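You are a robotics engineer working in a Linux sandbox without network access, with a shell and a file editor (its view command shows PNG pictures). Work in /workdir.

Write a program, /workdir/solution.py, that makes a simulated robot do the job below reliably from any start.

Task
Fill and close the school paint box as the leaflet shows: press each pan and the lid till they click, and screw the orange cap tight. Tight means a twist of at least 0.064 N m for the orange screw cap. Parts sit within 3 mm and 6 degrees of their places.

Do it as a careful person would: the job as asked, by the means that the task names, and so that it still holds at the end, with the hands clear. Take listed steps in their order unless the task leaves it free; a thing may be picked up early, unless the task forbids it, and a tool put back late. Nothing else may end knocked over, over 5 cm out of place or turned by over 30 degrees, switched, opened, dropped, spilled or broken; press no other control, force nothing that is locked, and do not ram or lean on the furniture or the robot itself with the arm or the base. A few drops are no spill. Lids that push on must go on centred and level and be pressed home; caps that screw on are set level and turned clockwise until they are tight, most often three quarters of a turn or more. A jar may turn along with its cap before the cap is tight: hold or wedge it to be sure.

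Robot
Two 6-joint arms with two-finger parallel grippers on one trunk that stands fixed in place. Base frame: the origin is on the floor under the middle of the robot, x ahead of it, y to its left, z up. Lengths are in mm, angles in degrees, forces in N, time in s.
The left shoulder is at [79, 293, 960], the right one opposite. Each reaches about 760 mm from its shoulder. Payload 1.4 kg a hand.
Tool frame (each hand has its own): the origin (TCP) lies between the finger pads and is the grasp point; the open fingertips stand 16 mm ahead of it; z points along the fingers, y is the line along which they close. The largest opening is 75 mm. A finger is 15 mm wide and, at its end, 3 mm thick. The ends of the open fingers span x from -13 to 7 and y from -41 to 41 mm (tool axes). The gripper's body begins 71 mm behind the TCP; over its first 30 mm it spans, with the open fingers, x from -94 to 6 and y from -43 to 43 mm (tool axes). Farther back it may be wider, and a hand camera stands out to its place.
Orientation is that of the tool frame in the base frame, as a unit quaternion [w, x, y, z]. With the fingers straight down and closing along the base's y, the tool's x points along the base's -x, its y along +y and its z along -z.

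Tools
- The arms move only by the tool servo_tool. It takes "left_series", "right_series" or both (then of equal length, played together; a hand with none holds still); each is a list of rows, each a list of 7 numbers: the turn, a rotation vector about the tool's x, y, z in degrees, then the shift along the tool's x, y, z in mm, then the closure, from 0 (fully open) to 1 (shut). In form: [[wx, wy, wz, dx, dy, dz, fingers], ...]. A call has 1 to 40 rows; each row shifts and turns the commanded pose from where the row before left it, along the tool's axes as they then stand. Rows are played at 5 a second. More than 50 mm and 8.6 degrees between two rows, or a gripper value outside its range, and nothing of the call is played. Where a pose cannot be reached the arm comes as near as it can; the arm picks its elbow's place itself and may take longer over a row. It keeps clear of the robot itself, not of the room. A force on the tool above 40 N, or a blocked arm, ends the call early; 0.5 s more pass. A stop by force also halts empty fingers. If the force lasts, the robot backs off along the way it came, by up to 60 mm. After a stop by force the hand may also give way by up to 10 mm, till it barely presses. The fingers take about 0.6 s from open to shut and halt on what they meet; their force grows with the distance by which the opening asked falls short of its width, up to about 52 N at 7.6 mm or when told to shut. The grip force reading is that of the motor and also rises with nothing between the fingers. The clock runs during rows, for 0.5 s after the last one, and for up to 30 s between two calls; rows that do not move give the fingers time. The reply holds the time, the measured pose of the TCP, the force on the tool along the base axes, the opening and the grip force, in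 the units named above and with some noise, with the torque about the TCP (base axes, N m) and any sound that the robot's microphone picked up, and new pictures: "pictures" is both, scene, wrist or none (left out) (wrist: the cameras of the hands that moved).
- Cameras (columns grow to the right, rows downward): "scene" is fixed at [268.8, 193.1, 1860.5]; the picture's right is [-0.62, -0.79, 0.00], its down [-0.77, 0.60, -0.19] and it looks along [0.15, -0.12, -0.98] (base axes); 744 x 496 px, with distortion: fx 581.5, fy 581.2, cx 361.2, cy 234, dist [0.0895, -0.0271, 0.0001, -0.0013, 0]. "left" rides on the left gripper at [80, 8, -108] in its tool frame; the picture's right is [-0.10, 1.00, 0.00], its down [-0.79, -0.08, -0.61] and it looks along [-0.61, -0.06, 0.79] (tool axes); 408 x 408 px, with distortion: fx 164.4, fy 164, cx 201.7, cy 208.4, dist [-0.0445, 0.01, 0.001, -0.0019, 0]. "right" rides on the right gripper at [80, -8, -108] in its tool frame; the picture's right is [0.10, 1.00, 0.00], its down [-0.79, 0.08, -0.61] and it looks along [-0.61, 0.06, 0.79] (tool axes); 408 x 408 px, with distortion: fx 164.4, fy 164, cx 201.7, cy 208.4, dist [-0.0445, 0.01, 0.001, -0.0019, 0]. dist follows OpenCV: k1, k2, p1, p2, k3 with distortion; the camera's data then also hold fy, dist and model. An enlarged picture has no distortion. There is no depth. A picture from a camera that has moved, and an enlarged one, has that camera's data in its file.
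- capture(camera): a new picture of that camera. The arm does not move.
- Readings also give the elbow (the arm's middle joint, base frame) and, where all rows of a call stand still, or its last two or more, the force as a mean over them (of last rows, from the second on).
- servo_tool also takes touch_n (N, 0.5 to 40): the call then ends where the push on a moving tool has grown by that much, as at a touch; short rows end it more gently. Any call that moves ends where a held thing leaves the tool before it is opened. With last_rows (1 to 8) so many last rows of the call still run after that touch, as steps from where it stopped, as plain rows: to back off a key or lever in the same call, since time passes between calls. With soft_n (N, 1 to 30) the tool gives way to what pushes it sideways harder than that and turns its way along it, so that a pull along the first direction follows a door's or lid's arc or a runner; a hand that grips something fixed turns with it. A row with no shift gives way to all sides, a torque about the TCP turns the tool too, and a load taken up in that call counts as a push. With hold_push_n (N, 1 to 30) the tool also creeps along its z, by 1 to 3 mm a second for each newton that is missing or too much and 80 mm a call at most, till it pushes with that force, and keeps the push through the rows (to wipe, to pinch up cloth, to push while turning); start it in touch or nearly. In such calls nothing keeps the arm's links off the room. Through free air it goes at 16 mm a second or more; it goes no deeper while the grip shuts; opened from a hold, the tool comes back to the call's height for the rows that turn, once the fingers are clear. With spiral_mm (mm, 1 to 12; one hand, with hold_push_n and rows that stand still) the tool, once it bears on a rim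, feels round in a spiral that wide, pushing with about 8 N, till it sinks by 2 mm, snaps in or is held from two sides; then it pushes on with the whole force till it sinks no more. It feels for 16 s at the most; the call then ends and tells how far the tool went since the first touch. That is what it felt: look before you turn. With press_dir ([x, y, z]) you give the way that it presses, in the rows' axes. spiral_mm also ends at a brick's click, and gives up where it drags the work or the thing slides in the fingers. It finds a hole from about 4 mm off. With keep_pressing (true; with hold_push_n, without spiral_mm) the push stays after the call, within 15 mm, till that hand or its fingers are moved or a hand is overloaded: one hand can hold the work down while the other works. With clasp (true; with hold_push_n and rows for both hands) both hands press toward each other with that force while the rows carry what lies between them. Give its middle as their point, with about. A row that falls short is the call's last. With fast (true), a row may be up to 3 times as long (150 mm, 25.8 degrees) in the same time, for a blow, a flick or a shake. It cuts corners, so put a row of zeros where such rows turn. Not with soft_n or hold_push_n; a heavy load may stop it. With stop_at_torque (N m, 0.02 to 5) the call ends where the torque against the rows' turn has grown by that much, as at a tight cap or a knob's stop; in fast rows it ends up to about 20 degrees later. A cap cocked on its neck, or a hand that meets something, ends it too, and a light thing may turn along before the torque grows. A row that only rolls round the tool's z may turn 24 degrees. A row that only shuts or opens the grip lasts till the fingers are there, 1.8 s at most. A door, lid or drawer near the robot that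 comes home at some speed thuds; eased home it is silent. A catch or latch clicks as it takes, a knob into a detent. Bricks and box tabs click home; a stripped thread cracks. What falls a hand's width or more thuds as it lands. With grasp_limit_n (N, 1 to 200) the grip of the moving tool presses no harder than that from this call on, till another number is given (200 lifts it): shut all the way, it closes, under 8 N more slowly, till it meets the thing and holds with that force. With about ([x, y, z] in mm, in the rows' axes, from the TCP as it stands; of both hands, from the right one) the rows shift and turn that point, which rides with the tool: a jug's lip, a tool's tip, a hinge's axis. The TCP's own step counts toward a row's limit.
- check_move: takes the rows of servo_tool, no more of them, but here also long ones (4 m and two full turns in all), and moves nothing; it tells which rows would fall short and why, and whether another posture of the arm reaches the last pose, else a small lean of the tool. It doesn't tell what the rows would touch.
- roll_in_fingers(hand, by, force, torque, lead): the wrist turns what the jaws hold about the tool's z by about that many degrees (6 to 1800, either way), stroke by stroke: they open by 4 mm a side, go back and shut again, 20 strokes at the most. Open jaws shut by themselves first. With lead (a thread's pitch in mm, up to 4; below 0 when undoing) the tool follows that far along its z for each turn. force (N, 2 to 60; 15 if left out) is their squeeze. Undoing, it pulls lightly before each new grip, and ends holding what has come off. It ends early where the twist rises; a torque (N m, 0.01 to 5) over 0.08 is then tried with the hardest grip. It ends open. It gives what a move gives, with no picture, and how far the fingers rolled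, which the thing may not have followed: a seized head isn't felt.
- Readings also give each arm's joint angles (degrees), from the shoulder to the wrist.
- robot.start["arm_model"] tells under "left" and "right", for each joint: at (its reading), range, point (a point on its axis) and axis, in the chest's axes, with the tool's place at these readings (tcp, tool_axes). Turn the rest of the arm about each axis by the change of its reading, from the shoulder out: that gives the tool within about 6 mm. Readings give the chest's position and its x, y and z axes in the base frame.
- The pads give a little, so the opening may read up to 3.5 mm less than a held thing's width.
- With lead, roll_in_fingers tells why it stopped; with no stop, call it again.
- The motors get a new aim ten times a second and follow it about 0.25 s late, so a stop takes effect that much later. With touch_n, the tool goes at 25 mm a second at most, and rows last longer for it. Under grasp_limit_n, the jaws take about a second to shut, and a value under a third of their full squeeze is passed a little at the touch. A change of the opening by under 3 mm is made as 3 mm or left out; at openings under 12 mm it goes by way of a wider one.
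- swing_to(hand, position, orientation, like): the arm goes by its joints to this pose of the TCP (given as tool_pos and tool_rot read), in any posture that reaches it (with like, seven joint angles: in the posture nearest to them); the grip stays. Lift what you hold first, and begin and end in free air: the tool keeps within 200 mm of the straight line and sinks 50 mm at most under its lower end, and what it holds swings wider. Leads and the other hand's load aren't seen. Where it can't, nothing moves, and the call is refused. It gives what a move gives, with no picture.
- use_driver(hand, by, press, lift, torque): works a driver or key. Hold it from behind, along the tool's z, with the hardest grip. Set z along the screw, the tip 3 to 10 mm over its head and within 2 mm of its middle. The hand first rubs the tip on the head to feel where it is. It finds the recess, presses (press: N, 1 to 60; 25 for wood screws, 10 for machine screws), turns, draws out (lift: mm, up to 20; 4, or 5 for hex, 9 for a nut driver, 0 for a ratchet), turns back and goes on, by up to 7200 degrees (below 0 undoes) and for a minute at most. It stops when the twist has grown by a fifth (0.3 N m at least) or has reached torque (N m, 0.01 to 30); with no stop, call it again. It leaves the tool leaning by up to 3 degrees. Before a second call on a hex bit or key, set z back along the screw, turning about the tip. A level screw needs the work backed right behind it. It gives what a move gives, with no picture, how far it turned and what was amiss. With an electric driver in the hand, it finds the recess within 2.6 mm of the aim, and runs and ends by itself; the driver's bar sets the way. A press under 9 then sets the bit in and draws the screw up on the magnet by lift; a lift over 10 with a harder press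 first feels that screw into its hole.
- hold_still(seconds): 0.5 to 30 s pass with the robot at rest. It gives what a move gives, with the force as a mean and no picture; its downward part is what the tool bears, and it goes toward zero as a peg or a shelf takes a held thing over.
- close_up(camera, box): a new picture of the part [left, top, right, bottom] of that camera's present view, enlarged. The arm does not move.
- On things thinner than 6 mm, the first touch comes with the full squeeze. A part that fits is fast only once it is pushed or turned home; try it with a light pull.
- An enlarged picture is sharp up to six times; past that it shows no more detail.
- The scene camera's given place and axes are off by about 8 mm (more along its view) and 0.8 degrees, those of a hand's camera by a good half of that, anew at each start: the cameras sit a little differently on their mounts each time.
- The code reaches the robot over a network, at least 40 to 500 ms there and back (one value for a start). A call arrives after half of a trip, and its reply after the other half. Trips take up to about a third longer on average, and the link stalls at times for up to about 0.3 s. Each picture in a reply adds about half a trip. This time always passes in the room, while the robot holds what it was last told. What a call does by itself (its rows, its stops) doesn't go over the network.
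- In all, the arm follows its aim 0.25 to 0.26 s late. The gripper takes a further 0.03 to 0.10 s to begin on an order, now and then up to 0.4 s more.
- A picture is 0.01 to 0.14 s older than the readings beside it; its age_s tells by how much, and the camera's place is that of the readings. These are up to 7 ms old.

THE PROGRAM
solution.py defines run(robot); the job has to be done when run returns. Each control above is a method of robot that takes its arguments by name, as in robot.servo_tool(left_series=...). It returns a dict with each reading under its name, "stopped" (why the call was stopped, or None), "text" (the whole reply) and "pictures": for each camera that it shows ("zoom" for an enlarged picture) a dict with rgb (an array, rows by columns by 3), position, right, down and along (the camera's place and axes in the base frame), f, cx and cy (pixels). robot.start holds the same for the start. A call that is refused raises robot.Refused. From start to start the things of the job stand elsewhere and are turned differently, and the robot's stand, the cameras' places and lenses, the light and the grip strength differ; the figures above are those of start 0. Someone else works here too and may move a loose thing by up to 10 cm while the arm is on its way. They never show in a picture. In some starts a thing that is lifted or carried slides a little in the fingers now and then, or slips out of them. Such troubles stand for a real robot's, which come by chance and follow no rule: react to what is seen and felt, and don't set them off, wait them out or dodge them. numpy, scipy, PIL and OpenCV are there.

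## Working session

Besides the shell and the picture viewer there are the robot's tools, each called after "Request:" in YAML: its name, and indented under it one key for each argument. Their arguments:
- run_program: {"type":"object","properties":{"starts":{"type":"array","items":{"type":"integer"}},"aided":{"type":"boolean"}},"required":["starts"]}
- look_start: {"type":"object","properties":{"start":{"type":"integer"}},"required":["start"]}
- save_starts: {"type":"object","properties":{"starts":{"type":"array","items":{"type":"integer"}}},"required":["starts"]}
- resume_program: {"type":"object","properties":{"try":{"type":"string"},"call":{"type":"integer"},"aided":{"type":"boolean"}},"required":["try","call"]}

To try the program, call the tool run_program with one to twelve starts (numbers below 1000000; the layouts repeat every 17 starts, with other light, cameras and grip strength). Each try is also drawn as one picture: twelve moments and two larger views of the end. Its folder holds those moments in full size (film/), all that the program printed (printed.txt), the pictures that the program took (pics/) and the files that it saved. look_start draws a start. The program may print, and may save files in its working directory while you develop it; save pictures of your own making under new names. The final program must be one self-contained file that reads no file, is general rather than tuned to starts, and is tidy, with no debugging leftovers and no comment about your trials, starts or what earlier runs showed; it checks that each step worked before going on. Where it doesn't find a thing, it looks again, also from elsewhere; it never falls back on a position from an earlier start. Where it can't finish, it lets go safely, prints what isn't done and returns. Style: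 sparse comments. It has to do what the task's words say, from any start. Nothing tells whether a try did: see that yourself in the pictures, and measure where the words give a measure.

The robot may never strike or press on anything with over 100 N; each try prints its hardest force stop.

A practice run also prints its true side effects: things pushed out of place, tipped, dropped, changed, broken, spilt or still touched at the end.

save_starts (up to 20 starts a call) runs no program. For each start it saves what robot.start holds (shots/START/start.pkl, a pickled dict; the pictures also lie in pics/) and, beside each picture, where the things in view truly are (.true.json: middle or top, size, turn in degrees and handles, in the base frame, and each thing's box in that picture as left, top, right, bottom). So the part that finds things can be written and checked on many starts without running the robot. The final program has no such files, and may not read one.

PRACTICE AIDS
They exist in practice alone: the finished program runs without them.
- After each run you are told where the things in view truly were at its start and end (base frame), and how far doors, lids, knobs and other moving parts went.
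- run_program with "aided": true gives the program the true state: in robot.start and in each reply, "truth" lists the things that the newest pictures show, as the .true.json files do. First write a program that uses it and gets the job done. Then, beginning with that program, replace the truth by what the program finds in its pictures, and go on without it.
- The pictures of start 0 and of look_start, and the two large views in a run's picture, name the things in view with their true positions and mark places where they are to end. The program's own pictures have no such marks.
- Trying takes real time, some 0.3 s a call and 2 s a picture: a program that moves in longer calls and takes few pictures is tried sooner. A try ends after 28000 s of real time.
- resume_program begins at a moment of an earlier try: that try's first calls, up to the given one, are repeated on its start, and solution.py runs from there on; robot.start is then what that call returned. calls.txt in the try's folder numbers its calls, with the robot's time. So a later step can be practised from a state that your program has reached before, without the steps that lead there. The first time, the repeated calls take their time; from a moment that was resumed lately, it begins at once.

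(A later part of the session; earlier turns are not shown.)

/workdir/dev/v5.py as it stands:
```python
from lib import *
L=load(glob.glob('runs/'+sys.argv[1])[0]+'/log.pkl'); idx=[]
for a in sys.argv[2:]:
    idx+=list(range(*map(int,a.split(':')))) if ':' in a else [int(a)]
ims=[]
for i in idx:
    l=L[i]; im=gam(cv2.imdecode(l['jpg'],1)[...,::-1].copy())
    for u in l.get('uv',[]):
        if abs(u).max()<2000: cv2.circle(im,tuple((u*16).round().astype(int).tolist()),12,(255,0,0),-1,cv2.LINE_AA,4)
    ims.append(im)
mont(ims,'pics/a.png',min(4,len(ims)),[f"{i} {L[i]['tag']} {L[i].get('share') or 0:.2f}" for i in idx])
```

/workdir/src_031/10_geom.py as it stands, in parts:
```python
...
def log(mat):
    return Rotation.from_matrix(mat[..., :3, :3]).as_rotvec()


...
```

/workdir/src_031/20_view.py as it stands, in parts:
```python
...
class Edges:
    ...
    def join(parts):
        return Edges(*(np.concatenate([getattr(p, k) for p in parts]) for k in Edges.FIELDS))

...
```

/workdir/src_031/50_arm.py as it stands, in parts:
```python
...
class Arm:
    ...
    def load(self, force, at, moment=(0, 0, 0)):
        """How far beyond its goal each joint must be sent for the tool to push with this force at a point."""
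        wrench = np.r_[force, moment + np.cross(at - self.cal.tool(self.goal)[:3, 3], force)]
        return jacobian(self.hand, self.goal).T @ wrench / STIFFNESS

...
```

```bash
cd /workdir; f(){ echo "--- $1"; sed -n "$2,$3p" runs/031_start$1/trace.txt | grep -v 'box [lr] \|slid\|hold \|track views' | cut -c1-150; }; f 71 690 730; f 96 696 750;  f 69 710 770; cat dev/t2.py
```

```text
--- 71
[1560|427]   in_box True [ -9.8 -85.5  16.5] [ 15.4   3.9 -98.7]
[1560|427] plan right at [ -9.8 -85.5  16.5] w 26.0 tilt 17 cost 2.3 g [ 1.5  0.  17. ] askew 0 margin 10
[1566|429]    track find<take 0.86 56 [ 0.1 -0.2 -0.4  0.   2.1  0.6] open 39.0
[1570|430]    track find<take 0.87 58 [ 0.2 -0.5 -0.2  0.1  0.4 -0. ] open 39.0
[1573|431]    track find<take 0.83 58 [ 0.2  0.2 -0.6  0.6  0.2  0. ] open 39.0
[1577|432]  taken 21.5 paint []
[1577|432]  bring put_down [-126. -266.   33.] tilt 7 up [0. 0. 1.]
[1587|433]   let_go 42.0 [-1.6 -0.5  1.8] [1. 4. 2.] at [-127.3 -263.    21.1] yaw 90 w 21.5
[1592|433] plan right at [-127.2 -265.7    9. ] w 26.0 tilt 8 cost 1.7 g [ 1.5 -0.  17. ] askew 0 margin 37
[1594|434]    track find<take 0.92 58 [-0.9 -0.2 -0.1 -0.  -0.1 -0.1] open 38.6
[1596|435]    track find<take 0.91 58 [ 0.2  0.4 -0.1 -0.   0.1  0. ] open 38.6
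[1599|436]    track find<take 0.9 58 [ 0.   0.1 -0.4 -0.1  0.   0.1] open 38.6
[1602|437]  taken 19.4 paint []
[1602|437]  bring insert [ -9. -88.  42.] tilt 8 up [0. 0. 1.]
[1613|441]   offset line_up [ 0.2  0.5 -1.7  0.4  0.4  0. ] F [-0.2 -0.3  0. ]
[1616|443]   offset feel_in [ 0.2  0.4 -0.4  0.7  0.3 -0. ] F [-1.6 -1.   0.7]
[1616|443]   let_go 36.0 [-1.6 -1.   0.7] [-2.  3.  0.] at [-10.2 -88.8  30.2] yaw -90 w 19.4
[1621|445]    seat dabber 1 0.98 40 [-1.  -0.6  0.7 -0.  -0.2  0. ]
[1621|445]  inserted dabber True [0. 0. 0. 0. 0. 0.]
[1623|447]    seat cap 1 0.97 50 [-0.2 -0.3 -0.7  0.  -0.2  0. ]
[1631|449]    seat brush 1 0.9 94 [-0.4 -0.   0.1 -0.1  0.   0. ]
[1642|451]    seat eraser 1 0.94 34 [ 0.5 -0.5  0.2  0.1 -0.1  0.3]
--- 96
[1578|418]   offset line_up [ 0.4  1.5 -0.6  0.   0.1 -0.2] F [-0.5 -0.8  0.1]
[1584|420]   offset feel_in [-1.8  2.7 -3.1  0.5  1.5 -0.1] F [-0.9  0.4  2.5]
[1588|422]   offset feel_in [-0.7  0.3 -3.2  0.7  1.2  0.4] F [ 3.3 -2.8  0.7]
[1588|422]   let_go 46.0 [ 3.3 -2.8  0.7] [ 3.  8. -1.] at [-15.6 -88.   32.4] yaw -1 w 29.2
[1593|424]    seat dabber 1 0.25 36 [ 0.   0.7  0.6 -0.2 -0.   0.3]
[1593|424] ** SETBACK dabber the part may not be in its place transfer advance persist
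[1595|424]  look_again dabber [ -9. -88.  13.]
[1604|430]    seat dabber 3 0.09 82 [-0.   0.3  0.7 -0.1 -0.   0.1]
[1604|430]   in_box True [ -3.  -86.7  16.8] [ -0.1  26.1 -96.5]
[1604|430] plan right at [ -3.  -86.7  16.8] w 36.0 tilt 45 cost 5.5 g [  0.   -5.7 -17.1] askew 0 margin 43
[1614|432]    track find<take 0.78 49 [ 1.5 -0.2 -0.3  0.2  0.6  0.1] open 47.2
[1617|433]    track find<take 0.66 48 [ 0.9 -0.8 -0.1 -0.3 -0.3 -0.3] open 47.2
[1620|434]    track find<take 0.61 48 [-0.1  1.4 -0.  -0.5 -0.4 -0.2] open 47.2
[1624|435]    track find<take 0.61 48 [-0.5  1.2  0.2 -0.1 -0.1  0.2] open 47.2
[1627|436]  taken 28.6 paint []
[1627|436]  bring insert [ -9. -88.  42.] tilt 30 up [ 0.  0. -1.]
[1633|440]   offset line_up [ 0.1 -0.9 -0.5 -0.1 -5.4  0.4] F [-1.3 -1.7  1.1]
[1636|442]   offset line_up [-1.6  2.8  2.6 -0.2 -1.3  0.2] F [0.3 0.6 0.1]
[1639|444]   offset line_up [ 2.   1.7  3.6  0.3 -0.2  0.1] F [ 1.3  1.9 -0.6]
--- 69
[1607|427]   offset line_up [-0.3 -1.4  1.6 -0.2 -0.3 -0.3] F [-0.3  0.3  0.1]
[1610|429]   offset line_up [-1.7 -0.6 -1.4  0.1  0.1  0.1] F [ 1.4 -1.1  0. ]
[1616|431]   offset feel_in [-1.4  0.4 -0.6  0.1 -0.1  0.1] F [-0.5 -0.7  1.6]
[1616|431]   let_go 46.0 [-0.5 -0.7  1.6] [ 1.  1. -3.] at [-12.3 -87.4  36.2] yaw 0 w 28.9
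[1622|433]    seat dabber 1 0.3 36 [ 0.1 -0.3  0.7 -0.  -0.   0.3]
[1622|433] ** SETBACK dabber the part may not be in its place transfer advance persist
[1624|433]  look_again dabber [ -9. -88.  13.]
[1632|439]    seat dabber 3 0.2 99 [ 0.  -0.1  0.5  0.  -0.   0.2]
[1632|439]   in_box True [ -2.7 -88.3  16.2] [  1.7 -23.2  97.3]
[1632|439] plan left at [ -2.7 -88.3  16.2] w 36.0 tilt 28 cost 2.4 g [-0.   3.  18.2] askew 0 margin 48
[1637|441]    track find<take 0.82 50 [ 0.7  0.1 -0.  -1.1 -0.6 -0.1] open 49.9
[1642|442]    track find<take 0.79 50 [0.4 0.5 0.3 0.1 0.  0.1] open 49.9
[1647|443]    track find<take 0.76 48 [ 0.5  1.  -0.6 -0.1 -0.5  0. ] open 49.9
[1651|444]    track find<take 0.75 48 [ 0.1 -0.6 -0.1  0.1 -0.  -0. ] open 49.9
[1655|445]  taken 28.9 paint []
[1655|445]  bring insert [ -9. -88.  42.] tilt 16 up [0. 0. 1.]
[1661|449]   offset line_up [-1.8  2.  -1.4  0.1  0.4  0.1] F [ 0.2 -0.6  0.1]
[1664|451]   offset line_up [ 1.7 -0.6  3.4 -0.1  0.3  0. ] F [ 2.7 -2.   1.1]
[1668|453]   offset line_up [-2.1  0.2 -1.6  0.3  0.4 -0. ] F [-0.6  0.2  0. ]
[1671|455]   offset line_up [-0.1 -0.8 -0.1  0.1  0.3 -0. ] F [0.1 0.1 1. ]
[1677|457]   offset feel_in [-1.3 -0.4 -0.3  0.   0.3 -0.1] F [ 0.8 -1.3  1.3]
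from lib import *
L=load('runs/'+sys.argv[1]+'/log.pkl')
for i in range(int(sys.argv[3]),int(sys.argv[4])):
    for t in L[i]['truth'] or []:
        if sys.argv[2] in t['name']: print(i,round(L[i]['time']),L[i]['tag'],{k:v for k,v in t.items() if k in('middle','top','yaw','tilt')})
```

```bash
cd /workdir; cat > dev/u4.py <<'EOF'
import sys,pickle,glob,numpy as np
for r in sys.argv[1:]:
    L=pickle.load(open(r+'/log.pkl','rb')); T={}
    for i,v in enumerate(L):
        for t in v['truth'] or []: T[t['name']]=(t,i)
    pans=[t for n,(t,i) in T.items() if 'pan' in n]
    c=np.mean([t['centre'] for t in pans],0)-(14,26,12.5)
    o=[]
    for n,g in (('well',(39,-88,16.5)),('brush',(-50,28,16.4)),('eraser',(-51,-88,11.4)),('dabber',(-9,-88,13))):
        for k,(t,i) in T.items():
            if n in k: o.append(f"{n} {(np.array(t['centre'])-c-g).round().astype(int)} y{t['yaw']:.0f} t{t.get('tilt')} @{len(L)-i}")
    print(r[-8:],'pan z',sorted({t['centre'][2] for t in pans}),max(t.get('tilt',0) for t in pans),'|',' | '.join(o),[k for k in T if 'lid' in k or 'cap' in k])
EOF
grep -n "BRUSH_LINE" src/30_box.py | head -2; python dev/u4.py runs/031*; grep -n "DABBER\b" src/40_shapes.py; grep -n "DABBER\|squash" src/55_grasp.py src/30_box.py
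```

```text
10:BRUSH_LINE = -53.0
11:POSTS = [((BRUSH_LINE, y, 20.0), (16.0, 3.0)) for y in (107.5, -51.5)] + \
start116 pan z [764.0] 0 | well [0 0 0] y-180 t0 @1 | brush [-3 -2  0] y-90 t15 @1 | eraser [-1 -1  0] y-90 t0 @1 | dabber [-2 -1  0] y90 t0 @1 []
_start69 pan z [764.0] 0 | well [0 0 0] y-178 t0 @1 | brush [-3  0  0] y-90 t15 @1 | eraser [0 0 0] y90 t0 @1 | dabber [0 0 0] y90 t0 @1 []
_start70 pan z [764.0] 0 | well [-19  10  13] y48 t109 @1 | brush [-26 251  -4] y-90 t15 @1 | eraser [-102  405   -4] y86 t0 @1 | dabber [-69 494  -4] y114 t0 @1 []
_start71 pan z [764.0] 0 | well [ 1 -1  0] y180 t0 @1 | brush [-4 -2  0] y-90 t15 @1 | eraser [ 0 -1  0] y90 t0 @1 | dabber [-1 -1  0] y-90 t0 @1 []
_start72 pan z [764.0] 0 | well [1 0 0] y-179 t0 @1 | brush [-3  0  0] y-90 t15 @1 | eraser [0 1 0] y90 t0 @1 | dabber [0 1 0] y90 t0 @1 []
_start73 pan z [763.0, 764.0] 0 | well [ 0 -1  0] y-180 t0 @1 | brush [-2  0  0] y-90 t15 @1 | eraser [0 0 0] y-90 t0 @1 | dabber [-1  0  1] y-90 t0 @1 []
_start74 pan z [764.0] 0 | well [0 0 0] y-89 t0 @1 | brush [-3 -1  0] y-89 t15 @1 | eraser [ 0 -1  0] y-90 t0 @1 | dabber [ 1 -1  0] y-90 t0 @1 []
_start76 pan z [764.0] 0 | well [0 0 0] y-178 t0 @1 | brush [-4 -1  0] y-90 t15 @1 | eraser [-1 -1  0] y90 t0 @1 | dabber [1 0 0] y-90 t0 @1 []
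_start78 pan z [764.0] 0 | well [-1  1  0] y-180 t0 @1 | brush [-3  0  0] y-90 t15 @1 | eraser [0 1 0] y90 t0 @1 | dabber [-1  0  0] y90 t0 @1 []
_start84 pan z [764.0] 0 | well [1 0 0] y92 t0 @1 | brush [-3  0  0] y-90 t15 @1 | eraser [0 0 0] y-90 t0 @1 | dabber [1 0 0] y-90 t0 @1 []
_start89 pan z [764.0] 0 | well [1 0 0] y-180 t0 @1 | brush [-3 -2  0] y-90 t15 @1 | eraser [0 0 0] y90 t0 @1 | dabber [ 0 -1  0] y90 t0 @1 []
_start96 pan z [764.0] 0 | well [0 0 0] y-1 t0 @1 | brush [-3  0  0] y-91 t15 @1 | eraser [0 0 0] y-90 t0 @1 | dabber [ 0 -1  0] y-89 t0 @1 []
212:DABBER = Shape("dabber", (36, 26, 18), [Block((36, 26, 18), 2.8, vivid=True)], ANY_WAY_UP, 0.17)
```

```bash
cd /workdir; cat src/55_grasp.py; sed -n 150,217p src/40_shapes.py; cat src/30_box.py
```

```text
# ---------------------------------------------------------------- ways to hold a part

PAD = np.array([(x, 0, z) for z in np.arange(TIP - 0.5, 3, -1.0) for x in np.arange(-16, 6, 1.0)
                if np.interp(-z, -FINGER[:, 0], FINGER[:, 1]) < x < 5])
NIP = np.array([0, 0, TIP - 4.5])
TURN_STEP = 7.5


YAWS, TILTS = np.arange(-180, 180, 15), np.arange(-37.5, 53, TURN_STEP)
RESTS = turned_up(np.r_[np.eye(3), -np.eye(3)], 15)  # row 6 * yaw + face


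def tightness(clearance):
    return np.where(clearance > 1, 2 * np.exp(-(np.maximum(clearance, 1) - 1) / 1.5), np.inf)


def settling(shape, up):
    """For directions in a part's frame that point up: the face that ends on top, and a cost for the fall onto it."""
    reach = np.sort(abs(up) / shape.half, -1)
    axis = (abs(up) / shape.half).argmax(-1)
    face = axis + 3 * (np.take_along_axis(up, axis[..., None], -1)[..., 0] < 0)
    slope, tall = reach[..., 1] / reach[..., 2], shape.half[axis] / shape.half.min()
    gentle = (slope < 0.56) & (tall < 2.7) & (abs(up) @ shape.half < shape.half[axis] + 12.5)
    return face, np.where(gentle, 3 * slope + 0.5 * (tall - 1), np.inf), slope < 0.01


class Grasps:
    """Tool poses in a part's frame that pinch its body, with the width held and a cost for a poor hold.

    The stances are the pairs of a grasp and a tilt of the hand with which the part can be put on flat ground.
    """

    def __init__(self, shape):
        rows = [row for face in shape.pieces[0].faces() for row in self.pinches(shape, *face)]
        self.tools, self.widths, self.costs = map(np.array, zip(*rows))
        self.kinds = np.array([np.argmax(angle_between(RESTS, rest, shape.turns) < DEG) for rest in RESTS], np.uint8)
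        hands, holds = facing(0, TILTS), inv(self.tools)
        turns = hands @ holds[:, None, :3, :3]
        face, fall, level = settling(shape, turns[..., 2, :])
        hull = np.concatenate(shape.hulls)
        lowest = np.concatenate([(apply(some, hull) @ hands[:, 2].T).min(1) for some in batches(holds, 300)])
        cost = fall + tightness((hand_points(30) @ hands[:, 2].T).min(0) - lowest)
        self.grasp, self.tilt = pairs = np.nonzero(np.isfinite(cost))
        self.stance_costs, self.level = cost[pairs].astype(np.float32), level[pairs]
        faces, nearest = face[pairs], np.zeros(len(self.grasp), int)
        for k in range(6):
            nearest[faces == k] = k + 6 * np.einsum("pij,rij->pr", turns[pairs][faces == k], RESTS[k::6]).argmax(1)
        self.rests = self.kinds[(nearest + 6 * YAWS[:, None] // 15) % len(RESTS)]

    @staticmethod
    def pinches(shape, axis, width, flat):
        close, u, v = np.roll(np.eye(3), -axis, 0)
        spots = [0 * X] + [way * k for way in (u, v, -u, -v) for k in abs(way) @ flat - np.arange(-1, 8, 1.5) if k > 1]
        sides = (1,) if (shape.turns @ close @ close).min() < -0.99 else (1, -1)
        hand = hand_points(width)
        for side, angle in itertools.product(sides, np.arange(0, 360, TURN_STEP) * DEG):
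            ahead = rot(close, angle) @ u
            turn = np.c_[np.cross(side * close, ahead), side * close, ahead]
            for spot in spots + [-ahead * k for k in (-3, 2, 5, 8, 11)]:
                pad = (PAD - NIP) @ turn.T + spot
                touch = np.clip((flat - abs(pad)).min(1) / 2 + 0.5, 0, 1)
                middle = touch @ pad / max(touch.sum(), 1)
                cost = 3 * max(0, 1 - touch.sum() / min(90, 2 * (flat @ u) * (flat @ v))) + norm(middle[:2]) / 8
                if cost < 2.6:
                    tool = pose(turn, shape.pieces[0].centre + spot - turn @ NIP)
                    points = apply(tool, hand)
                    if not any((abs(points - piece.centre) < piece.half + (1, 1, 3)).all(1).any() for piece in shape.solids[1:]):
                        yield tool, width, cost


grasps_of = functools.cache(Grasps)


def way_out(tool):
    """The direction nearest to straight up in which the open fingers can leave a part."""
    closing = tool[..., :3, 1]
    return unit(Z - closing * closing[..., 2:])


def backed(tool, distance):
    return pose(tool[..., :3, :3], tool[..., :3, 3] + distance * way_out(tool))


def strain(arm, tools, widths, terrain, gaps, spare=0.0):
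    """The cost of having the tool at these poses: infinite if out of reach or if the hand does not fit in.

    The hand has to fit with the jaws opened past the widths by each of the gaps but the last, which is only wished for.
    """
    layout = tools.shape[:-2]
    tools, widths = tools.reshape(-1, 4, 4), np.broadcast_to(widths, layout).ravel()
    cost = np.full(len(tools), np.inf)
    for width in np.unique(widths):
        hands = [hand_points(min(width + extra, OPEN)) for extra in gaps]
        for some in batches(np.flatnonzero((widths == width) & (tools[:, 2, 2] < -0.5)), 500):
            margin = arm.room(tools[some])[1] - spare
            some, margin = some[margin > 0], margin[margin > 0]
            *needed, wished = (terrain.clearance(apply(tools[some], hand)) for hand in hands)
            cost[some] = (tightness(np.min(needed, 0)) + np.minimum(tightness(wished) / 2, 1.2) + 2 * np.exp(-margin / 5)
                          + 2 * (1 + tools[some, 2, 2]) + 4 * abs(tools[some, 2, 1]))
    return cost.reshape(layout)

class Shape:
    """A part made of pieces, about the middle of its size. The turns leave it the same.

    It is held by its first piece, which the grip makes narrower by the share squash.
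    Of its edges, the share clarity can be expected to show in a picture.
    """

    def __init__(self, name, size, pieces, turns, squash=0.0, clarity=1.0):
        self.name, self.half, self.pieces, self.turns = name, np.divide(size, 2), pieces, np.array(turns)
        self.squash, self.clarity = squash, clarity
        self.corners = corners(-self.half, self.half)
        self.rim = np.concatenate([np.linspace(a, b, int(norm(a - b) / 15) + 2) for a, b in itertools.combinations(self.corners, 2)
                                   if np.sum(a != b) == 1])
        self.solids = [piece for piece in pieces if not isinstance(piece, Mouth)]
        self.hulls = [piece.hull() for piece in self.solids]

    def outline(self, eye):
        parts = []
        for piece in self.pieces:
            *fields, seen = piece.outline(eye)
            for other in self.pieces:
                if other is not piece:
                    seen = seen & ~other.hides(eye[..., None, :], fields[0])
            parts.append((*fields, seen))
        return [np.concatenate(field, eye.ndim - 1) for field in zip(*parts)]

    def edges(self, view, place):
        *fields, seen = self.outline((view.eye - place[:3, 3]) @ place[:3, :3])
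        return Edges(*fields)[seen]

    def hides(self, place, eye, points):
        start, ends = (eye - place[:3, 3]) @ place[:3, :3], (points - place[:3, 3]) @ place[:3, :3]
        return np.any([piece.hides(start, ends) for piece in self.pieces], 0)


class Pan(Shape):
    """A white body with a cake of paint on top. The rim around the cake is brighter than what borders on it."""

    def __init__(self):
        body, cake = Block((22, 32, 13.5), 1.2, -0.75), Block((19.6, 29.6, 1.5), 0.7, 6.75)
        upper, foot = body.a[:, 2] + body.b[:, 2] > 0, cake.a[:, 2] + cake.b[:, 2] < 0
        body.sign, body.creased, cake.creased = upper * 1, ~upper, False
        cake.base[foot] += (cake.a + cake.b)[foot] * cake.radius
        cake.radius = cake.radius * ~foot
        super().__init__("pan", (22, 32, 15), [body, cake], spins(2))

    def outline(self, eye):
        points, along, out, sign, blur, seen = super().outline(eye)
        body, eye = self.pieces[0], eye[..., None, :]
        beside = points + 0.6 * out
        on_rim = body.hides(eye, eye + 2 * (beside - eye)) & (np.arange(seen.shape[-1]) >= len(body.base))
        return points, along, out, np.where(on_rim, -1, sign), blur, seen


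def spins(n):
    return list(rot(Z, np.arange(n) * 2 * np.pi / n))


ANY_WAY_UP = spins(2) + [turn @ rot(X, np.pi) for turn in spins(2)]
PAN = Pan()
WELL = Shape("well", (34, 34, 25.3), [Block((34, 34, 18), 3, -3.65), Drum(24, 7.3, 0.3, 9), Mouth(21.3, 12.65, 1)], spins(4))
DABBER = Shape("dabber", (36, 26, 18), [Block((36, 26, 18), 2.8, vivid=True)], ANY_WAY_UP, 0.17)
ERASER = Shape("eraser", (40, 18, 15), [Block((40, 18, 15), 2, vivid=True)], ANY_WAY_UP, 0.03)
CAP = Shape("cap", (31.7, 31.7, 12), [Drum(31.7, 12, 1.4, vivid=True)], spins(24))
BRUSH = Shape("brush", (9, 9, 152), [Lathe(((-76, 2.7), (-60, 3.5), (-40, 4.3), (34, 4.3), (45, 3.8), (56, 3.5), (62, 4.1),
                                             (66, 3.5), (71, 2.5), (76, 0.6)), (-76, 34, 56))], spins(24))
LID = Shape("lid", (150, 240, 35.4), [Block((12, 60, 14), 2, 24.7), Shell((149.8, 239.8, 35.4), 0.3, 0, 4)], spins(2), clarity=0.64)


# ---------------------------------------------------------------- the box

PAN_ROWS, PAN_COLUMNS = (42.0, -14.0), 96.0 - 28 * np.arange(6)
PAN_SLOT = (33.0, 23.0)
FRAMES = {"well": ((39.0, -88.0, 13.1), (35.2, 35.2)),
          "dabber": ((-9.0, -88.0, 10.0), (28.0, 38.0)),
          "eraser": ((-51.0, -88.0, 9.0), (20.0, 42.0))}
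BRUSH_LINE = -53.0
POSTS = [((BRUSH_LINE, y, 20.0), (16.0, 3.0)) for y in (107.5, -51.5)] + \
        [((BRUSH_LINE + side * 6.5, y, 19.0), (3.0, 6.0)) for y in (58.0, -2.0) for side in (-1, 1)]


def box_tops():
    """The top faces of the white frames, as (centre, size, 1 for a face or -1 for a hole in it)."""
    tops = [((x, 26.0, 10.0), (39.0, 173.0), 1) for x in PAN_ROWS]
    tops += [((x, y, 10.0), PAN_SLOT, -1) for x in PAN_ROWS for y in PAN_COLUMNS]
    for centre, size in FRAMES.values():
        tops += [(centre, np.add(size, 4), 1), (centre, size, -1)]
    return [(np.array(c), np.array(s), k) for c, s, k in tops + [(c, s, 1) for c, s in POSTS]]


BOX_EDGES = Edges.join([Edges.rectangle(c, s, k, 4.0, 0.5) for c, s, k in box_tops()])
BOX_HALF = np.array([75.0, 120.0])


def over_box(point, margin=0.0):
    return bool((abs(point[:2]) < BOX_HALF + margin).all())


def grid(low, high, height, cell):
    xs, ys = np.meshgrid(np.arange(low[0], high[0], cell), np.arange(low[1], high[1], cell), indexing="ij")
    return np.stack([xs, ys, np.full(xs.shape, height)], -1)


def top_view(view, points):
    """The picture's colours at a grid of points, and where these are in sight."""
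    uv, depth = view.pixels(points)
    return view.sample(view.rgb, uv), (view.sample(view.clear, uv) > 0.99) & (depth > 20)


def box_guesses(view, reach, cell):
    """Likely poses of the box within reach of where it is thought to be, by its blue and white pattern."""
    half = BOX_HALF + 15
    rgb, seen = top_view(view, grid(-half - reach, half + reach, 9, cell))
    if not seen.any():
        return []
    blue = np.clip((rgb[..., 2] - rgb[..., 0]) / (rgb[..., 2] + rgb[..., 0] + 8), 0, 0.5)
    blue = cv2.GaussianBlur(((blue - blue[seen].mean()) * seen).astype(np.float32), (0, 0), 1)
    guesses = []
    for yaw, scale in itertools.product(np.arange(-9, 10, 3) * DEG, (0.93, 1, 1.07)):
        spots = (grid(-half, half, 0, cell) @ rot(Z, yaw))[..., :2] / scale
        pattern = (abs(spots) < BOX_HALF).all(-1).astype(np.float32)
        for centre, size, kind in box_tops():
            pattern[(abs(spots - centre[:2]) < size / 2 + kind).all(-1)] = kind < 0
        pattern = cv2.GaussianBlur(pattern, (0, 0), 2 / cell) - 0.6 * cv2.GaussianBlur(pattern, (0, 0), 12 / cell)
        match = cv2.matchTemplate(blue, (pattern - pattern.mean()) / pattern.std(), cv2.TM_CCORR)
        spot = np.r_[np.multiply(np.unravel_index(match.argmax(), match.shape), cell) - reach, 0]
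        guesses.append((match.max(), pose(rot(Z, yaw), view.eye + (spot - view.eye) / scale)))
    return [guess for _, guess in sorted(guesses, key=lambda g: -g[0])[:5]]
```

```bash
cd /workdir; sed -n 640,720p runs/031_start89/trace.txt | cut -c1-170; python dev/v5.py 031_start89 414 426 >/dev/null
```

```text
[1432|411]    seat eraser 1 0.98 28 [-0.7  0.4  0.1  0.   0.1  0.1]
[1434|412]    box r True 0.89 337 [ 1.  -0.1 -0.  -0.  -0.1  0.2]
[1434|413]    seat dabber 1 0.99 42 [ 0.   0.1  0.  -0.   0.1 -0.2]
[1434|413] ===== lid cpu 74 [203, 195]
[1434|413] plan left at [ 87.9 357.5  16.5] w 12.0 tilt 13 cost 0.7 g [-0.   3.5 37.7] askew 0 margin 26
[1442|414]    track find<take 0.91 197 [ 0.1 -1.   0.2  0.2  0.1 -0.1] open 27.0
[1444|415]    track find<take 0.9 193 [ 0.  -0.3 -0.1  0.1  0.1  0. ] open 27.0
[1449|416]    track find<take 0.88 180 [0.1 0.7 0.1 0.  0.  0.1] open 27.0
[1451|417]    track find<take 0.86 184 [-0.1  0.5  0.   0.   0.   0. ] open 27.0
[1456|417] **   !! left ['follow', 'slide', 'take'] ['stopped in row 17 (left hand): the held thing left the tool; the commanded pose is now the measured one']
[1456|417] ** SETBACK lid stopped in row 17 (left hand): the held thing left the tool; follow slide take
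[1456|417]   let_go 20 [-2.8  0.1 -0.9] [ 2. -4.  0.] at [-33.2 359.  114.1] yaw 4 w 0.0
[1461|417]  look_again lid [-31.6 357.5  77.1]
[1461|417]  scan 1 ['lid']
[1471|420] plan left at [-43.2 357.   17.6] w 60.0 tilt 11 cost 1.1 g [-3.5  0.  37.7] askew 0 margin 27
[1476|421]    track find<take 0.81 274 [ 0.7 -0.2  0.3 -0.2  0.2  0. ] open 75.0
[1480|422]    track find<take 0.8 265 [ 0.1 -0.1  0.5  0.  -0.   0. ] open 75.0
[1483|423]    track find<take 0.82 263 [-0.2 -0.1  0.1  0.  -0.   0. ] open 75.0
[1487|424]    hold take 0.82 247 1 [ 0.4  0.  -0.3 -0.2  0.  -0. ] open 59.5
[1487|424]  taken 59.5 paint []
[1487|424]  bring insert [ 0.   0.  90.5] tilt 15 up [0. 0. 1.]
[1492|425]    slid? 0.65 251 [ 1.2  0.1  5.  -0.5 -0.2  0.2]
[1492|425]    hold bring 0.65 251 1 [ 1.2  0.2  5.1 -0.5 -0.2  0.2] open 59.2
[1492|426]    box l True 0.74 582 [0.7 1.2 0.7 0.1 0.  0.3]
[1500|427]    slid? 0.61 264 [ 5.5 -0.1  4.  -0.1 -0.1 -0.3]
[1500|427]    hold offset 0.6 264 1 [ 5.6 -0.2  3.8 -0.2 -0.3 -0.3] open 59.0
[1500|428]    box l True 0.74 509 [-0.1 -0.6  0.1  0.   0.3  0.1]
[1500|428]   offset line_up [ 2.7 -0.4  3.9 -0.5  0.7 -0. ] F [ 2.2 -1.6 -0.4]
[1503|429]    slid? 0.59 260 [-3.7 -0.   1.5  0.4  1.   0.4]
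[1503|429]    hold offset 0.37 263 2 [-0.  -0.1 -0.1 -0.   0.1  0. ] open 59.0
[1503|430]    box l True 0.75 502 [ 0.1  0.5 -0.2  0.   0.   0. ]
[1503|430]   offset line_up [ 1.5  0.3  1.1 -0.1  0.1 -0. ] F [ 1.  -0.4 -1.8]
[1507|431]    hold offset 0.51 263 3 [-0.  -0.1  0.  -0.   0.   0. ] open 59.0
[1507|432]    box l True 0.77 494 [ 0.3  0.1  0.1 -0.   0.   0. ]
[1507|432]   offset line_up [-0.2  0.1 -1.6 -0.1  0.1 -0. ] F [ 0.9 -0.1 -0.7]
[1510|433]    hold offset 0.31 203 4 [-0.  -0.   0.1  0.   0.1  0. ] open 59.0
[1510|434]    box l True 0.74 509 [-0.1  0.2 -0.4 -0.   0.  -0. ]
[1510|434]   offset feel_in [-1.7  1.1 -0.9  0.2  0.3 -0. ] F [ 1.  -0.7  1. ]
[1516|434]   pressed clicks 12 [-1.2  1.  23.7] [12. -2.  1.]
[1516|434]   let_go 70.0 [-1.2  1.  23.7] [12. -2.  1.] at [-1.9  1.6 66.3] yaw 0 w 59.0
[1522|434]  inserted lid True [0. 0. 0. 0. 0. 0.]
[1522|434] **  poke lid
[1524|435]    box l True 0.77 470 [-0.8 -1.1  0.3 -0.   0.   0. ]
[1534|435]   pressed clicks 12 [-0.4  0.5 25.6] [4. 5. 0.]
[1538|435] ** SETBACK lid the part does not click advance persist fit_in
[1540|435]  look_again lid [ 0.   0.  26.3]
[1548|436]    box r True 0.85 565 [-0.9 -1.   0.9 -0.1  0.   0.2]
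[1551|438]    box r True 0.79 530 [ 0.2 -0.1  0.5 -0.   0.   0.2]
[1556|440]    box r True 0.86 653 [-0.3  0.7 -0.1 -0.  -0.   0.1]
[1556|441]    seat lid 3 0.46 504 [ 1.1  0.4  1.  -0.8  0.8 -1. ]
[1556|441]    track views_of<look_in_box 0.64 261 [ 5.3  0.1 -0.5 -0.   2.  -0.7] open 75.0
[1556|441]    track views_of<look_in_box 0.64 261 [ 5.3  0.1 -0.5 -0.   2.  -0.7] open 75.0
[1556|441]    track views_of<look_in_box 0.64 261 [ 5.3  0.1 -0.5 -0.   2.  -0.7] open 75.0
[1556|441]    track views_of<look_in_box 0.68 261 [-2.2 -1.4 -1.3  0.9 -4.7  0.5] open 75.0
[1556|441]    track views_of<look_in_box 0.68 261 [-2.2 -1.4 -1.3  0.9 -4.7  0.5] open 75.0
[1556|441]    track views_of<look_in_box 0.68 261 [-2.2 -1.4 -1.3  0.9 -4.7  0.5] open 75.0
[1556|441]    track views_of<look_in_box 0.77 233 [ 5.7  0.4 -3.   1.6  2.9 -0.3] open 75.0
[1556|441]    track views_of<look_in_box 0.77 233 [ 5.7  0.4 -3.3  1.7  2.9 -0.3] open 75.0
[1556|441]    track views_of<look_in_box 0.77 233 [ 5.7  0.4 -3.   1.6  2.9 -0.3] open 75.0
[1556|441]   in_box True [ 5.1  0.  26.1] [-3.2 -0.1 99.9]
[1556|441] plan right at [ 5.1  0.  26.1] w 60.0 tilt 21 cost 1.1 g [-4.4 -0.  37.8] askew 0 margin 18
[1563|442]    box r True 0.81 503 [-1.   0.2 -0.7 -0.1  0.2  0.4]
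[1563|443]    track find<take 0.64 277 [-2.5  0.1  1.5  0.2 -0.9  0.5] open 75.0
[1566|444]    track find<take 0.63 264 [ 1.7  0.2  1.  -0.1  0.8 -0.7] open 75.0
[1571|445]    track find<take 0.59 244 [-2.6 -1.2  1.2 -0.1 -0.4  0.4] open 75.0
[1576|446]    track find<take 0.59 252 [ 1.5  0.3  0.9  0.2  0.6 -0.4] open 75.0
[1580|447]    hold take 0.6 235 1 [-0.2  0.  -0.1  0.1 -0.1  0.1] open 59.2
[1580|447]  taken 59.2 paint []
[1580|447]  bring insert [ 0.   0.  90.5] tilt 23 up [0. 0. 1.]
[1582|448]    hold bring 0.69 234 2 [ 0.3  0.  -0.2  0.1  0.   0.2] open 59.2
[1582|449]    box r True 0.82 587 [-0.3  0.3  0.7  0.2  0.2  0.3]
[1590|450]    hold offset 0.6 233 3 [ 0.1  0.  -0.1  0.   0.   0.1] open 59.2
[1590|451]    box r True 0.78 504 [ 0.3  0.5 -0.4 -0.1  0.1  0. ]
[1590|451]   offset line_up [-2.1 -3.  -7.5 -0.6  0.9  0.5] F [-0.7  0.  -1.4]
[1593|452]    hold offset 0.59 233 4 [-0.  0. -0.  0. -0.  0.] open 59.2
[1593|453]    box r True 0.78 482 [ 0.6 -1.  -0.1 -0.1  0.  -0.1]
[1593|453]   offset line_up [-1.  -1.9 -0.8 -0.   0.3 -0.3] F [-0.6  0.4 -0.4]
[1596|454]    hold offset 0.59 233 4 [-0.  0. -0.  0. -0. -0.] open 59.2
[1596|455]    box r True 0.79 475 [-0.4  1.3  0.2 -0.   0.   0.1]
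[1596|455]   offset line_up [ 0.4 -0.2  1.   0.2  0.1 -0.3] F [ 0.2  1.1 -0.3]
[1599|456]    hold offset 0.6 226 4 [-0.1 -0.   0.1 -0.   0.  -0. ] open 59.2
```

View /workdir/pics/a.png

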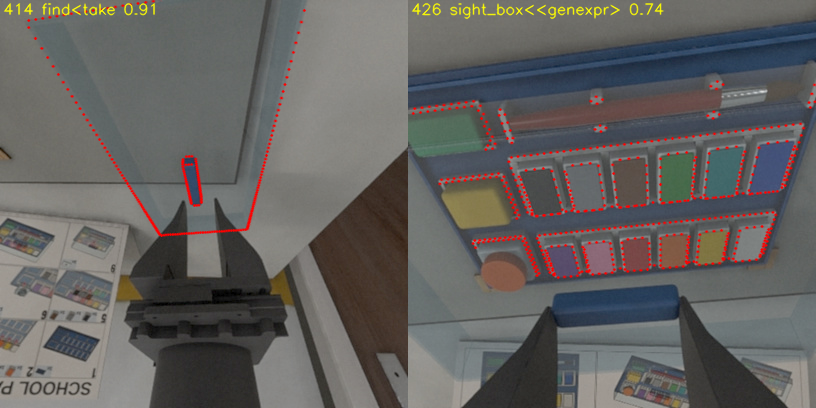

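```bash
cd /workdir; f(){ echo "--- $1"; sed -n "$2,$3p" runs/031_start$1/trace.txt | grep -v 'box [lr] \|slid\|hold \|track views' | cut -c1-150; }; f 72 430 462; f 74 578 610;  f 76 476 505; f 116 470 535;  f 84 80 128
```

```text
--- 72
[1204|280]   offset line_up [-0.3 -0.1  0.2  1.4  0.1  0.1] F [-1.1 -0.4  0.7]
[1209|282]   offset feel_in [-0.2  0.1 -1.3  1.2  0.6  0.1] F [-1.7  0.   2.3]
[1209|282]   let_go 44.0 [-1.7  0.   2.3] [-10.   1.  -1.] at [ 39.7 -95.4  29.2] yaw -89 w 33.7
[1217|284]    seat well 1 0.66 27 [-0.1  0.2  0.1 -0.1 -0.1 -0. ]
[1217|284] ** SETBACK water well the part may not be in its place transfer advance persist
[1220|284]  look_again well [ 39.  -88.   16.5]
[1231|290]    seat well 3 0.9 79 [-0.4  0.2  0.9 -0.2 -0.2  0. ]
[1231|290]   in_box True [ 38.6 -87.8  17.4] [  0.4  -0.4 100. ]
[1231|290] ===== cap cpu 55 [190, 190]
[1231|290] plan right at [-125.4  -65.     5.9] w 31.7 tilt 15 cost 0.7 g [ 0.   3.  16.1] askew 0 margin 47
[1235|291]    track find<take 0.91 62 [-0.1  0.4  0.1 -0.3  0.2  0. ] open 45.9
[1239|292]    track find<take 0.89 63 [ 0.9 -1.  -0.2 -0.4  0.2  0. ] open 45.9
[1241|293]    track find<take 0.88 63 [-0.5  0.4  0.1 -0.1 -0.   0. ] open 45.9
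[1246|294]  taken 30.9 paint []
[1246|294]  bring insert [ 39. -88.  59.] tilt 15 up [0. 0. 1.]
[1259|298]   offset line_up [-1.   0.8 -2.5 -0.2  0.6  0.2] F [-1.1 -0.7  1. ]
--- 74
[1423|365]   offset line_up [-1.9  0.6 -5.8  0.3 -0.3 -0.2] F [-0.8  0.7  0.4]
[1430|367]   offset feel_in [-0.   0.2 -1.6  0.1  0.5 -0.1] F [-2.9  1.2  1.5]
[1430|367]   let_go 44.0 [-2.9  1.2  1.5] [3. 6. 0.] at [ 32.8 -88.4  30.9] yaw 0 w 32.9
[1436|369]    seat well 1 0.84 27 [ 0.2 -0.2  1.1 -0.  -0.2 -0. ]
[1436|369] ** SETBACK water well the part may not be in its place transfer advance persist
[1438|369]  look_again well [ 39.  -88.   16.5]
[1455|375]    seat well 3 0.99 79 [ 0.3 -0.4  1.  -0.2  0.1  0. ]
[1455|375]   in_box True [ 39.3 -88.4  17.5] [ -0.4   0.2 100. ]
[1455|375] ===== cap cpu 79 [197, 193]
[1455|375] plan left at [-175.1  -73.3   -3.9] w 31.7 tilt 38 cost 3.0 g [ 0.   7.  14.1] askew 0 margin 48
[1465|376]    track find<take 0.82 65 [-0.1  0.8 -1.9 -0.4  1.5  0. ] open 45.9
[1470|377]    track find<take 0.82 65 [ 2.2  0.1 -0.7  0.   0.3 -0. ] open 45.9
[1473|378]    track find<take 0.76 65 [ 2.   0.3 -1.1 -0.1 -0.   0. ] open 45.9
[1476|379]  taken 30.3 paint []
[1476|379]  bring insert [ 39. -88.  59.] tilt 38 up [0. 0. 1.]
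[1485|383]   offset line_up [-0.7  1.  -2.3 -0.2  0.5  0.2] F [-1.2  1.1  0.4]
--- 76
[1135|315]   offset line_up [ 0.4 -0.   1.1 -0.   0.   0. ] F [ 1.7 -0.1 -0.9]
[1139|317]   offset feel_in [-0.2 -0.4 -2.  -0.3  0.1 -0. ] F [-1.5 -0.4  0.1]
[1139|317]   let_go 44.0 [-1.5 -0.4  0.1] [ 4.  6. -4.] at [ 39.3 -91.4  33. ] yaw -90 w 33.3
[1144|319]    seat well 1 0.78 27 [ 0.6 -0.3  0.4  0.1  0.3  0. ]
[1144|319] ** SETBACK water well the part may not be in its place transfer advance persist
[1146|319]  look_again well [ 39.  -88.   16.5]
[1154|325]    seat well 3 0.91 81 [ 0.4 -0.3  1.   0.1  0.3 -0. ]
[1154|325]   in_box True [ 39.4 -88.3  17.5] [ -0.1  -0.5 100. ]
[1154|325] ===== cap cpu 60 [193, 186]
[1154|325] plan right at [-148.8  113.7    5.2] w 31.7 tilt 21 cost 2.0 g [-0.   4.4 15.6] askew 0 margin 14
[1158|326]    track find<take 0.95 62 [ 0.7  0.   0.9  0.5 -0.2 -0. ] open 47.0
[1162|327]    track find<take 0.92 64 [-0.2 -0.4  0.9  0.  -0.1  0. ] open 47.0
[1167|328]    track find<take 0.91 64 [-0.8 -0.3  0.8  0.1 -0.1 -0. ] open 47.0
[1171|329]    track find<take 0.9 64 [-1.  -1.1  0.6 -0.   0.1 -0. ] open 47.0
[1175|330]  taken 29.8 paint []
[1175|330]  bring insert [ 39. -88.  59.] tilt 23 up [0. 0. 1.]
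--- 116
[1358|312]   offset line_up [-0.3  0.3 -2.2 -0.1 -0.1  0.2] F [-0.4  0.  -0.3]
[1362|314]   offset line_up [ 0.6  0.5  1.4 -0.  -0.3  0.2] F [0.1 1.2 0.5]
[1366|316]   offset feel_in [-0.5 -0.2 -1.1 -0.3  0.1  0.2] F [-0.7 -1.4  1.6]
[1370|316]   !! right ['follow', 'press', 'insert'] ['heard: snap', 'stops so far: 7']
[1370|316]   pressed clicks 12 [ 0.4 -0.6 13.3] [-8. 11. -7.]
[1370|316]   let_go 25.5 [ 0.4 -0.6 13.3] [-8. 11. -7.] at [-22.  -44.2  22.4] yaw 0 w 20.8
[1376|316]  inserted black pan True [0. 0. 0. 0. 0. 0.]
[1376|316] ===== water well cpu 57 [190, 186]
[1376|316] plan left at [-202.2  342.9    1.5] w 34.0 tilt 38 cost 16.6 g [ -5.2  -0.  -10.4] askew 0 margin 36
[1385|317]    track find<take 0.92 44 [-1.3 -0.9  0.6 -0.1 -0.2 -0.4] open 47.9
[1389|318]    track find<take 0.86 54 [-0.6  2.   0.1  5.2  1.4  0. ] open 47.9
[1392|319]    track find<take 0.8 54 [ 0.6 -0.8  0.9  3.9  0.  -0.1] open 47.9
[1396|320]    track find<take 0.81 44 [-0.4 -0.  -0.6 -0.2 -0.  -0.1] open 47.9
[1401|321]  taken 33.3 paint []
[1401|321]  bring put_down [-124. -114.   41.] tilt 53 up [-1.  0.  0.]
[1412|322]   let_go 50.0 [0.2 1.  1.3] [6. 7. 0.] at [-130.9 -103.4   24.3] yaw -60 w 33.3
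[1418|322] plan right at [-124.2 -114.5   17. ] w 34.0 tilt 37 cost 10.7 g [-9.1  0.  11.9] askew 0 margin 19
[1428|323]    track find<take 0.63 80 [-3.4  6.6  0.6  1.1  1.2 -0.1] open 47.9
[1428|324]    track find<take 0.66 80 [-3.3  6.5  0.7  1.3  1.3  0.1] open 47.9
[1432|325]    track find<take 0.58 80 [-0.1  0.9 -0.4 -1.  -0.1 -1.1] open 47.9
[1438|326]    track find<take 0.59 80 [ 0.9 -0.6  0.2  0.4 -0.6  2. ] open 47.9
[1443|327]    track find<take 0.58 80 [-0.3  0.7 -0.   0.3  0.3 -0.4] open 47.9
[1447|328]  taken 33.0 paint []
[1447|328]  bring put_down [   8.  -228.    38.8] tilt 49 up [-0.1  0.   1. ]
[1460|329]   let_go 50.0 [-3.5 -0.8  2.9] [ 2. -1.  6.] at [   6.2 -229.4   24.5] yaw 30 w 33.0
[1466|329] plan right at [  11.1 -226.7   14.8] w 34.0 tilt 31 cost 6.7 g [-7.  0. 14.] askew 0 margin 52
[1468|330]    track find<take 0.8 130 [-0.8 -0.6 -2.1  3.4 -5.6  0.1] open 46.9
[1474|331]    track find<take 0.7 129 [ 2.4 -1.2 -0.8 -0.8  1.4 -0.2] open 46.9
[1480|332]    track find<take 0.63 128 [ 1.1  2.2 -1.2 -0.1  0.4  0.4] open 46.9
[1485|333]    track find<take 0.64 122 [ 2.3  2.6 -0.5  0.3 -0.5  0.1] open 46.9
[1489|334]  taken 33.0 paint []
[1489|334]  bring put_down [ -34.  -156.    36.6] tilt 37 up [0. 0. 1.]
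[1497|335]   let_go 50.0 [-4.8 -1.7  5.1] [-8. 16. -4.] at [ -43.  -156.4   23.1] yaw 0 w 33.0
[1503|335] plan right at [ -34.4 -156.5   12.7] w 34.0 tilt 37 cost 6.8 g [-7.  0. 14.] askew 0 margin 59
[1505|336]    track find<take 0.71 129 [ 1.6 -0.6  0.4 -0.4  2.3 -0.2] open 46.9
[1510|337]    track find<take 0.69 129 [-1.   0.8  0.3  0.   0.2  0.1] open 46.9
[1515|338]    track find<take 0.63 129 [-0.8  0.4  0.2  0.1 -0.6  0.7] open 46.9
[1519|339]  taken 33.0 paint []
[1519|339]  bring insert [ 39.  -88.   45.5] tilt 37 up [0. 0. 1.]
[1521|341] **  inserted water well False [-72.6 -67.9  -3.4  -0.1   2.    0.6]
[1521|341]  bring put_down [ -34.  -156.    36.6] tilt 37 up [0. 0. 1.]
[1532|342]   let_go 50.0 [-2.5 -1.4  4.2] [-8. 17. -3.] at [ -39.4 -155.2   25.9] yaw 0 w 33.0
--- 84
[338|94]    track find<take 0.92 72 [ 1.3  0.9 -0.7  0.2  0.1  0.4] open 47.0
[342|95]    track find<take 0.87 72 [ 1.   0.6 -0.7  0.   0.   0.1] open 47.0
[345|96]    track find<take 0.88 72 [ 0.9 -0.2 -0.9  0.1  0.   0. ] open 47.0
[348|97]  taken 31.1 paint [89. 71. 12.]
[348|97]  bring put_down [-105.   -35.    31.5] tilt 15 up [0. 0. 1.]
[356|98]   let_go 48.0 [-0.5 -0.1  2.8] [-7.  5.  0.] at [-106.2  -35.1   24.3] yaw 30 w 31.1
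[362|98] plan left at [-105.1  -34.7    7.5] w 32.0 tilt 0 cost 2.3 g [ 0.   0.  16.4] askew 0 margin 34
[371|99]    track find<take 0.97 84 [-1.3  0.   1.2 -0.3 -0.  -0.1] open 47.0
[374|100]    track find<take 0.96 84 [-1.4 -1.   1.3  0.1 -0.  -0. ] open 47.0
[379|101]    track find<take 0.95 72 [-0.2  0.2  0.5 -0.5  0.2 -0.2] open 47.0
[381|102]    track find<take 0.95 72 [ 0.3  0.6  0.4 -0.2  0.   0.1] open 47.0
[385|103]  taken 31.1 paint [83. 67. 11.]
[385|103]  bring insert [42.  68.  41.5] tilt 0 up [0. 0. 1.]
[395|107]   offset line_up [-1.4  0.3  2.  -0.  -0.  -0.1] F [-1.9  0.6  0.4]
[398|109]   offset line_up [ 0.5 -0.7  1.7 -0.1 -0.1 -0.1] F [ 0.5 -0.1 -0.9]
[401|111]   offset line_up [-0.4 -0.6 -1.2 -0.1  0.  -0.2] F [-0.2 -0.1 -1. ]
[404|113]   offset feel_in [-0.3  0.  -0.4 -0.2  0.1 -0.1] F [ 1.5 -1.3  2.3]
[408|113]   !! left ['follow', 'press', 'insert'] ['heard: snap']
[408|113]   pressed clicks 2 [ 3.  -1.4 19.9] [-1. 25.  2.]
[408|113]   let_go 42.0 [ 3.  -1.4 19.9] [-1. 25.  2.] at [39.9 66.9 24.7] yaw -90 w 31.1
[414|113]  inserted yellow pan True [0. 0. 0. 0. 0. 0.]
[414|113] ===== orange pan cpu 33 [184, 171]
[414|113] plan left at [ -10.7 -179.4    7.8] w 32.0 tilt 23 cost 3.7 g [-4.4  0.  17. ] askew 0 margin 20
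[417|114]    track find<take 0.97 72 [-1.4 -0.5  0.3  1.1  0.3  0.2] open 45.9
[421|115]    track find<take 0.98 72 [-0.9 -0.8  0.6 -0.2  0.4 -0.5] open 45.9
[425|116]    track find<take 0.89 72 [-0.4  0.8  0.1  0.1 -0.1  0.2] open 45.9
[429|117]  taken 31.1 paint [87. 46. 21.]
[429|117]  bring insert [42.  40.  41.5] tilt 22 up [0. 0. 1.]
[432|119] **  inserted orange pan False [ -54.8 -220.6   -4.4    0.6    0.3   52.2]
[432|119]  bring put_down [-105.    85.    32.9] tilt 15 up [-0.1  0.   1. ]
```

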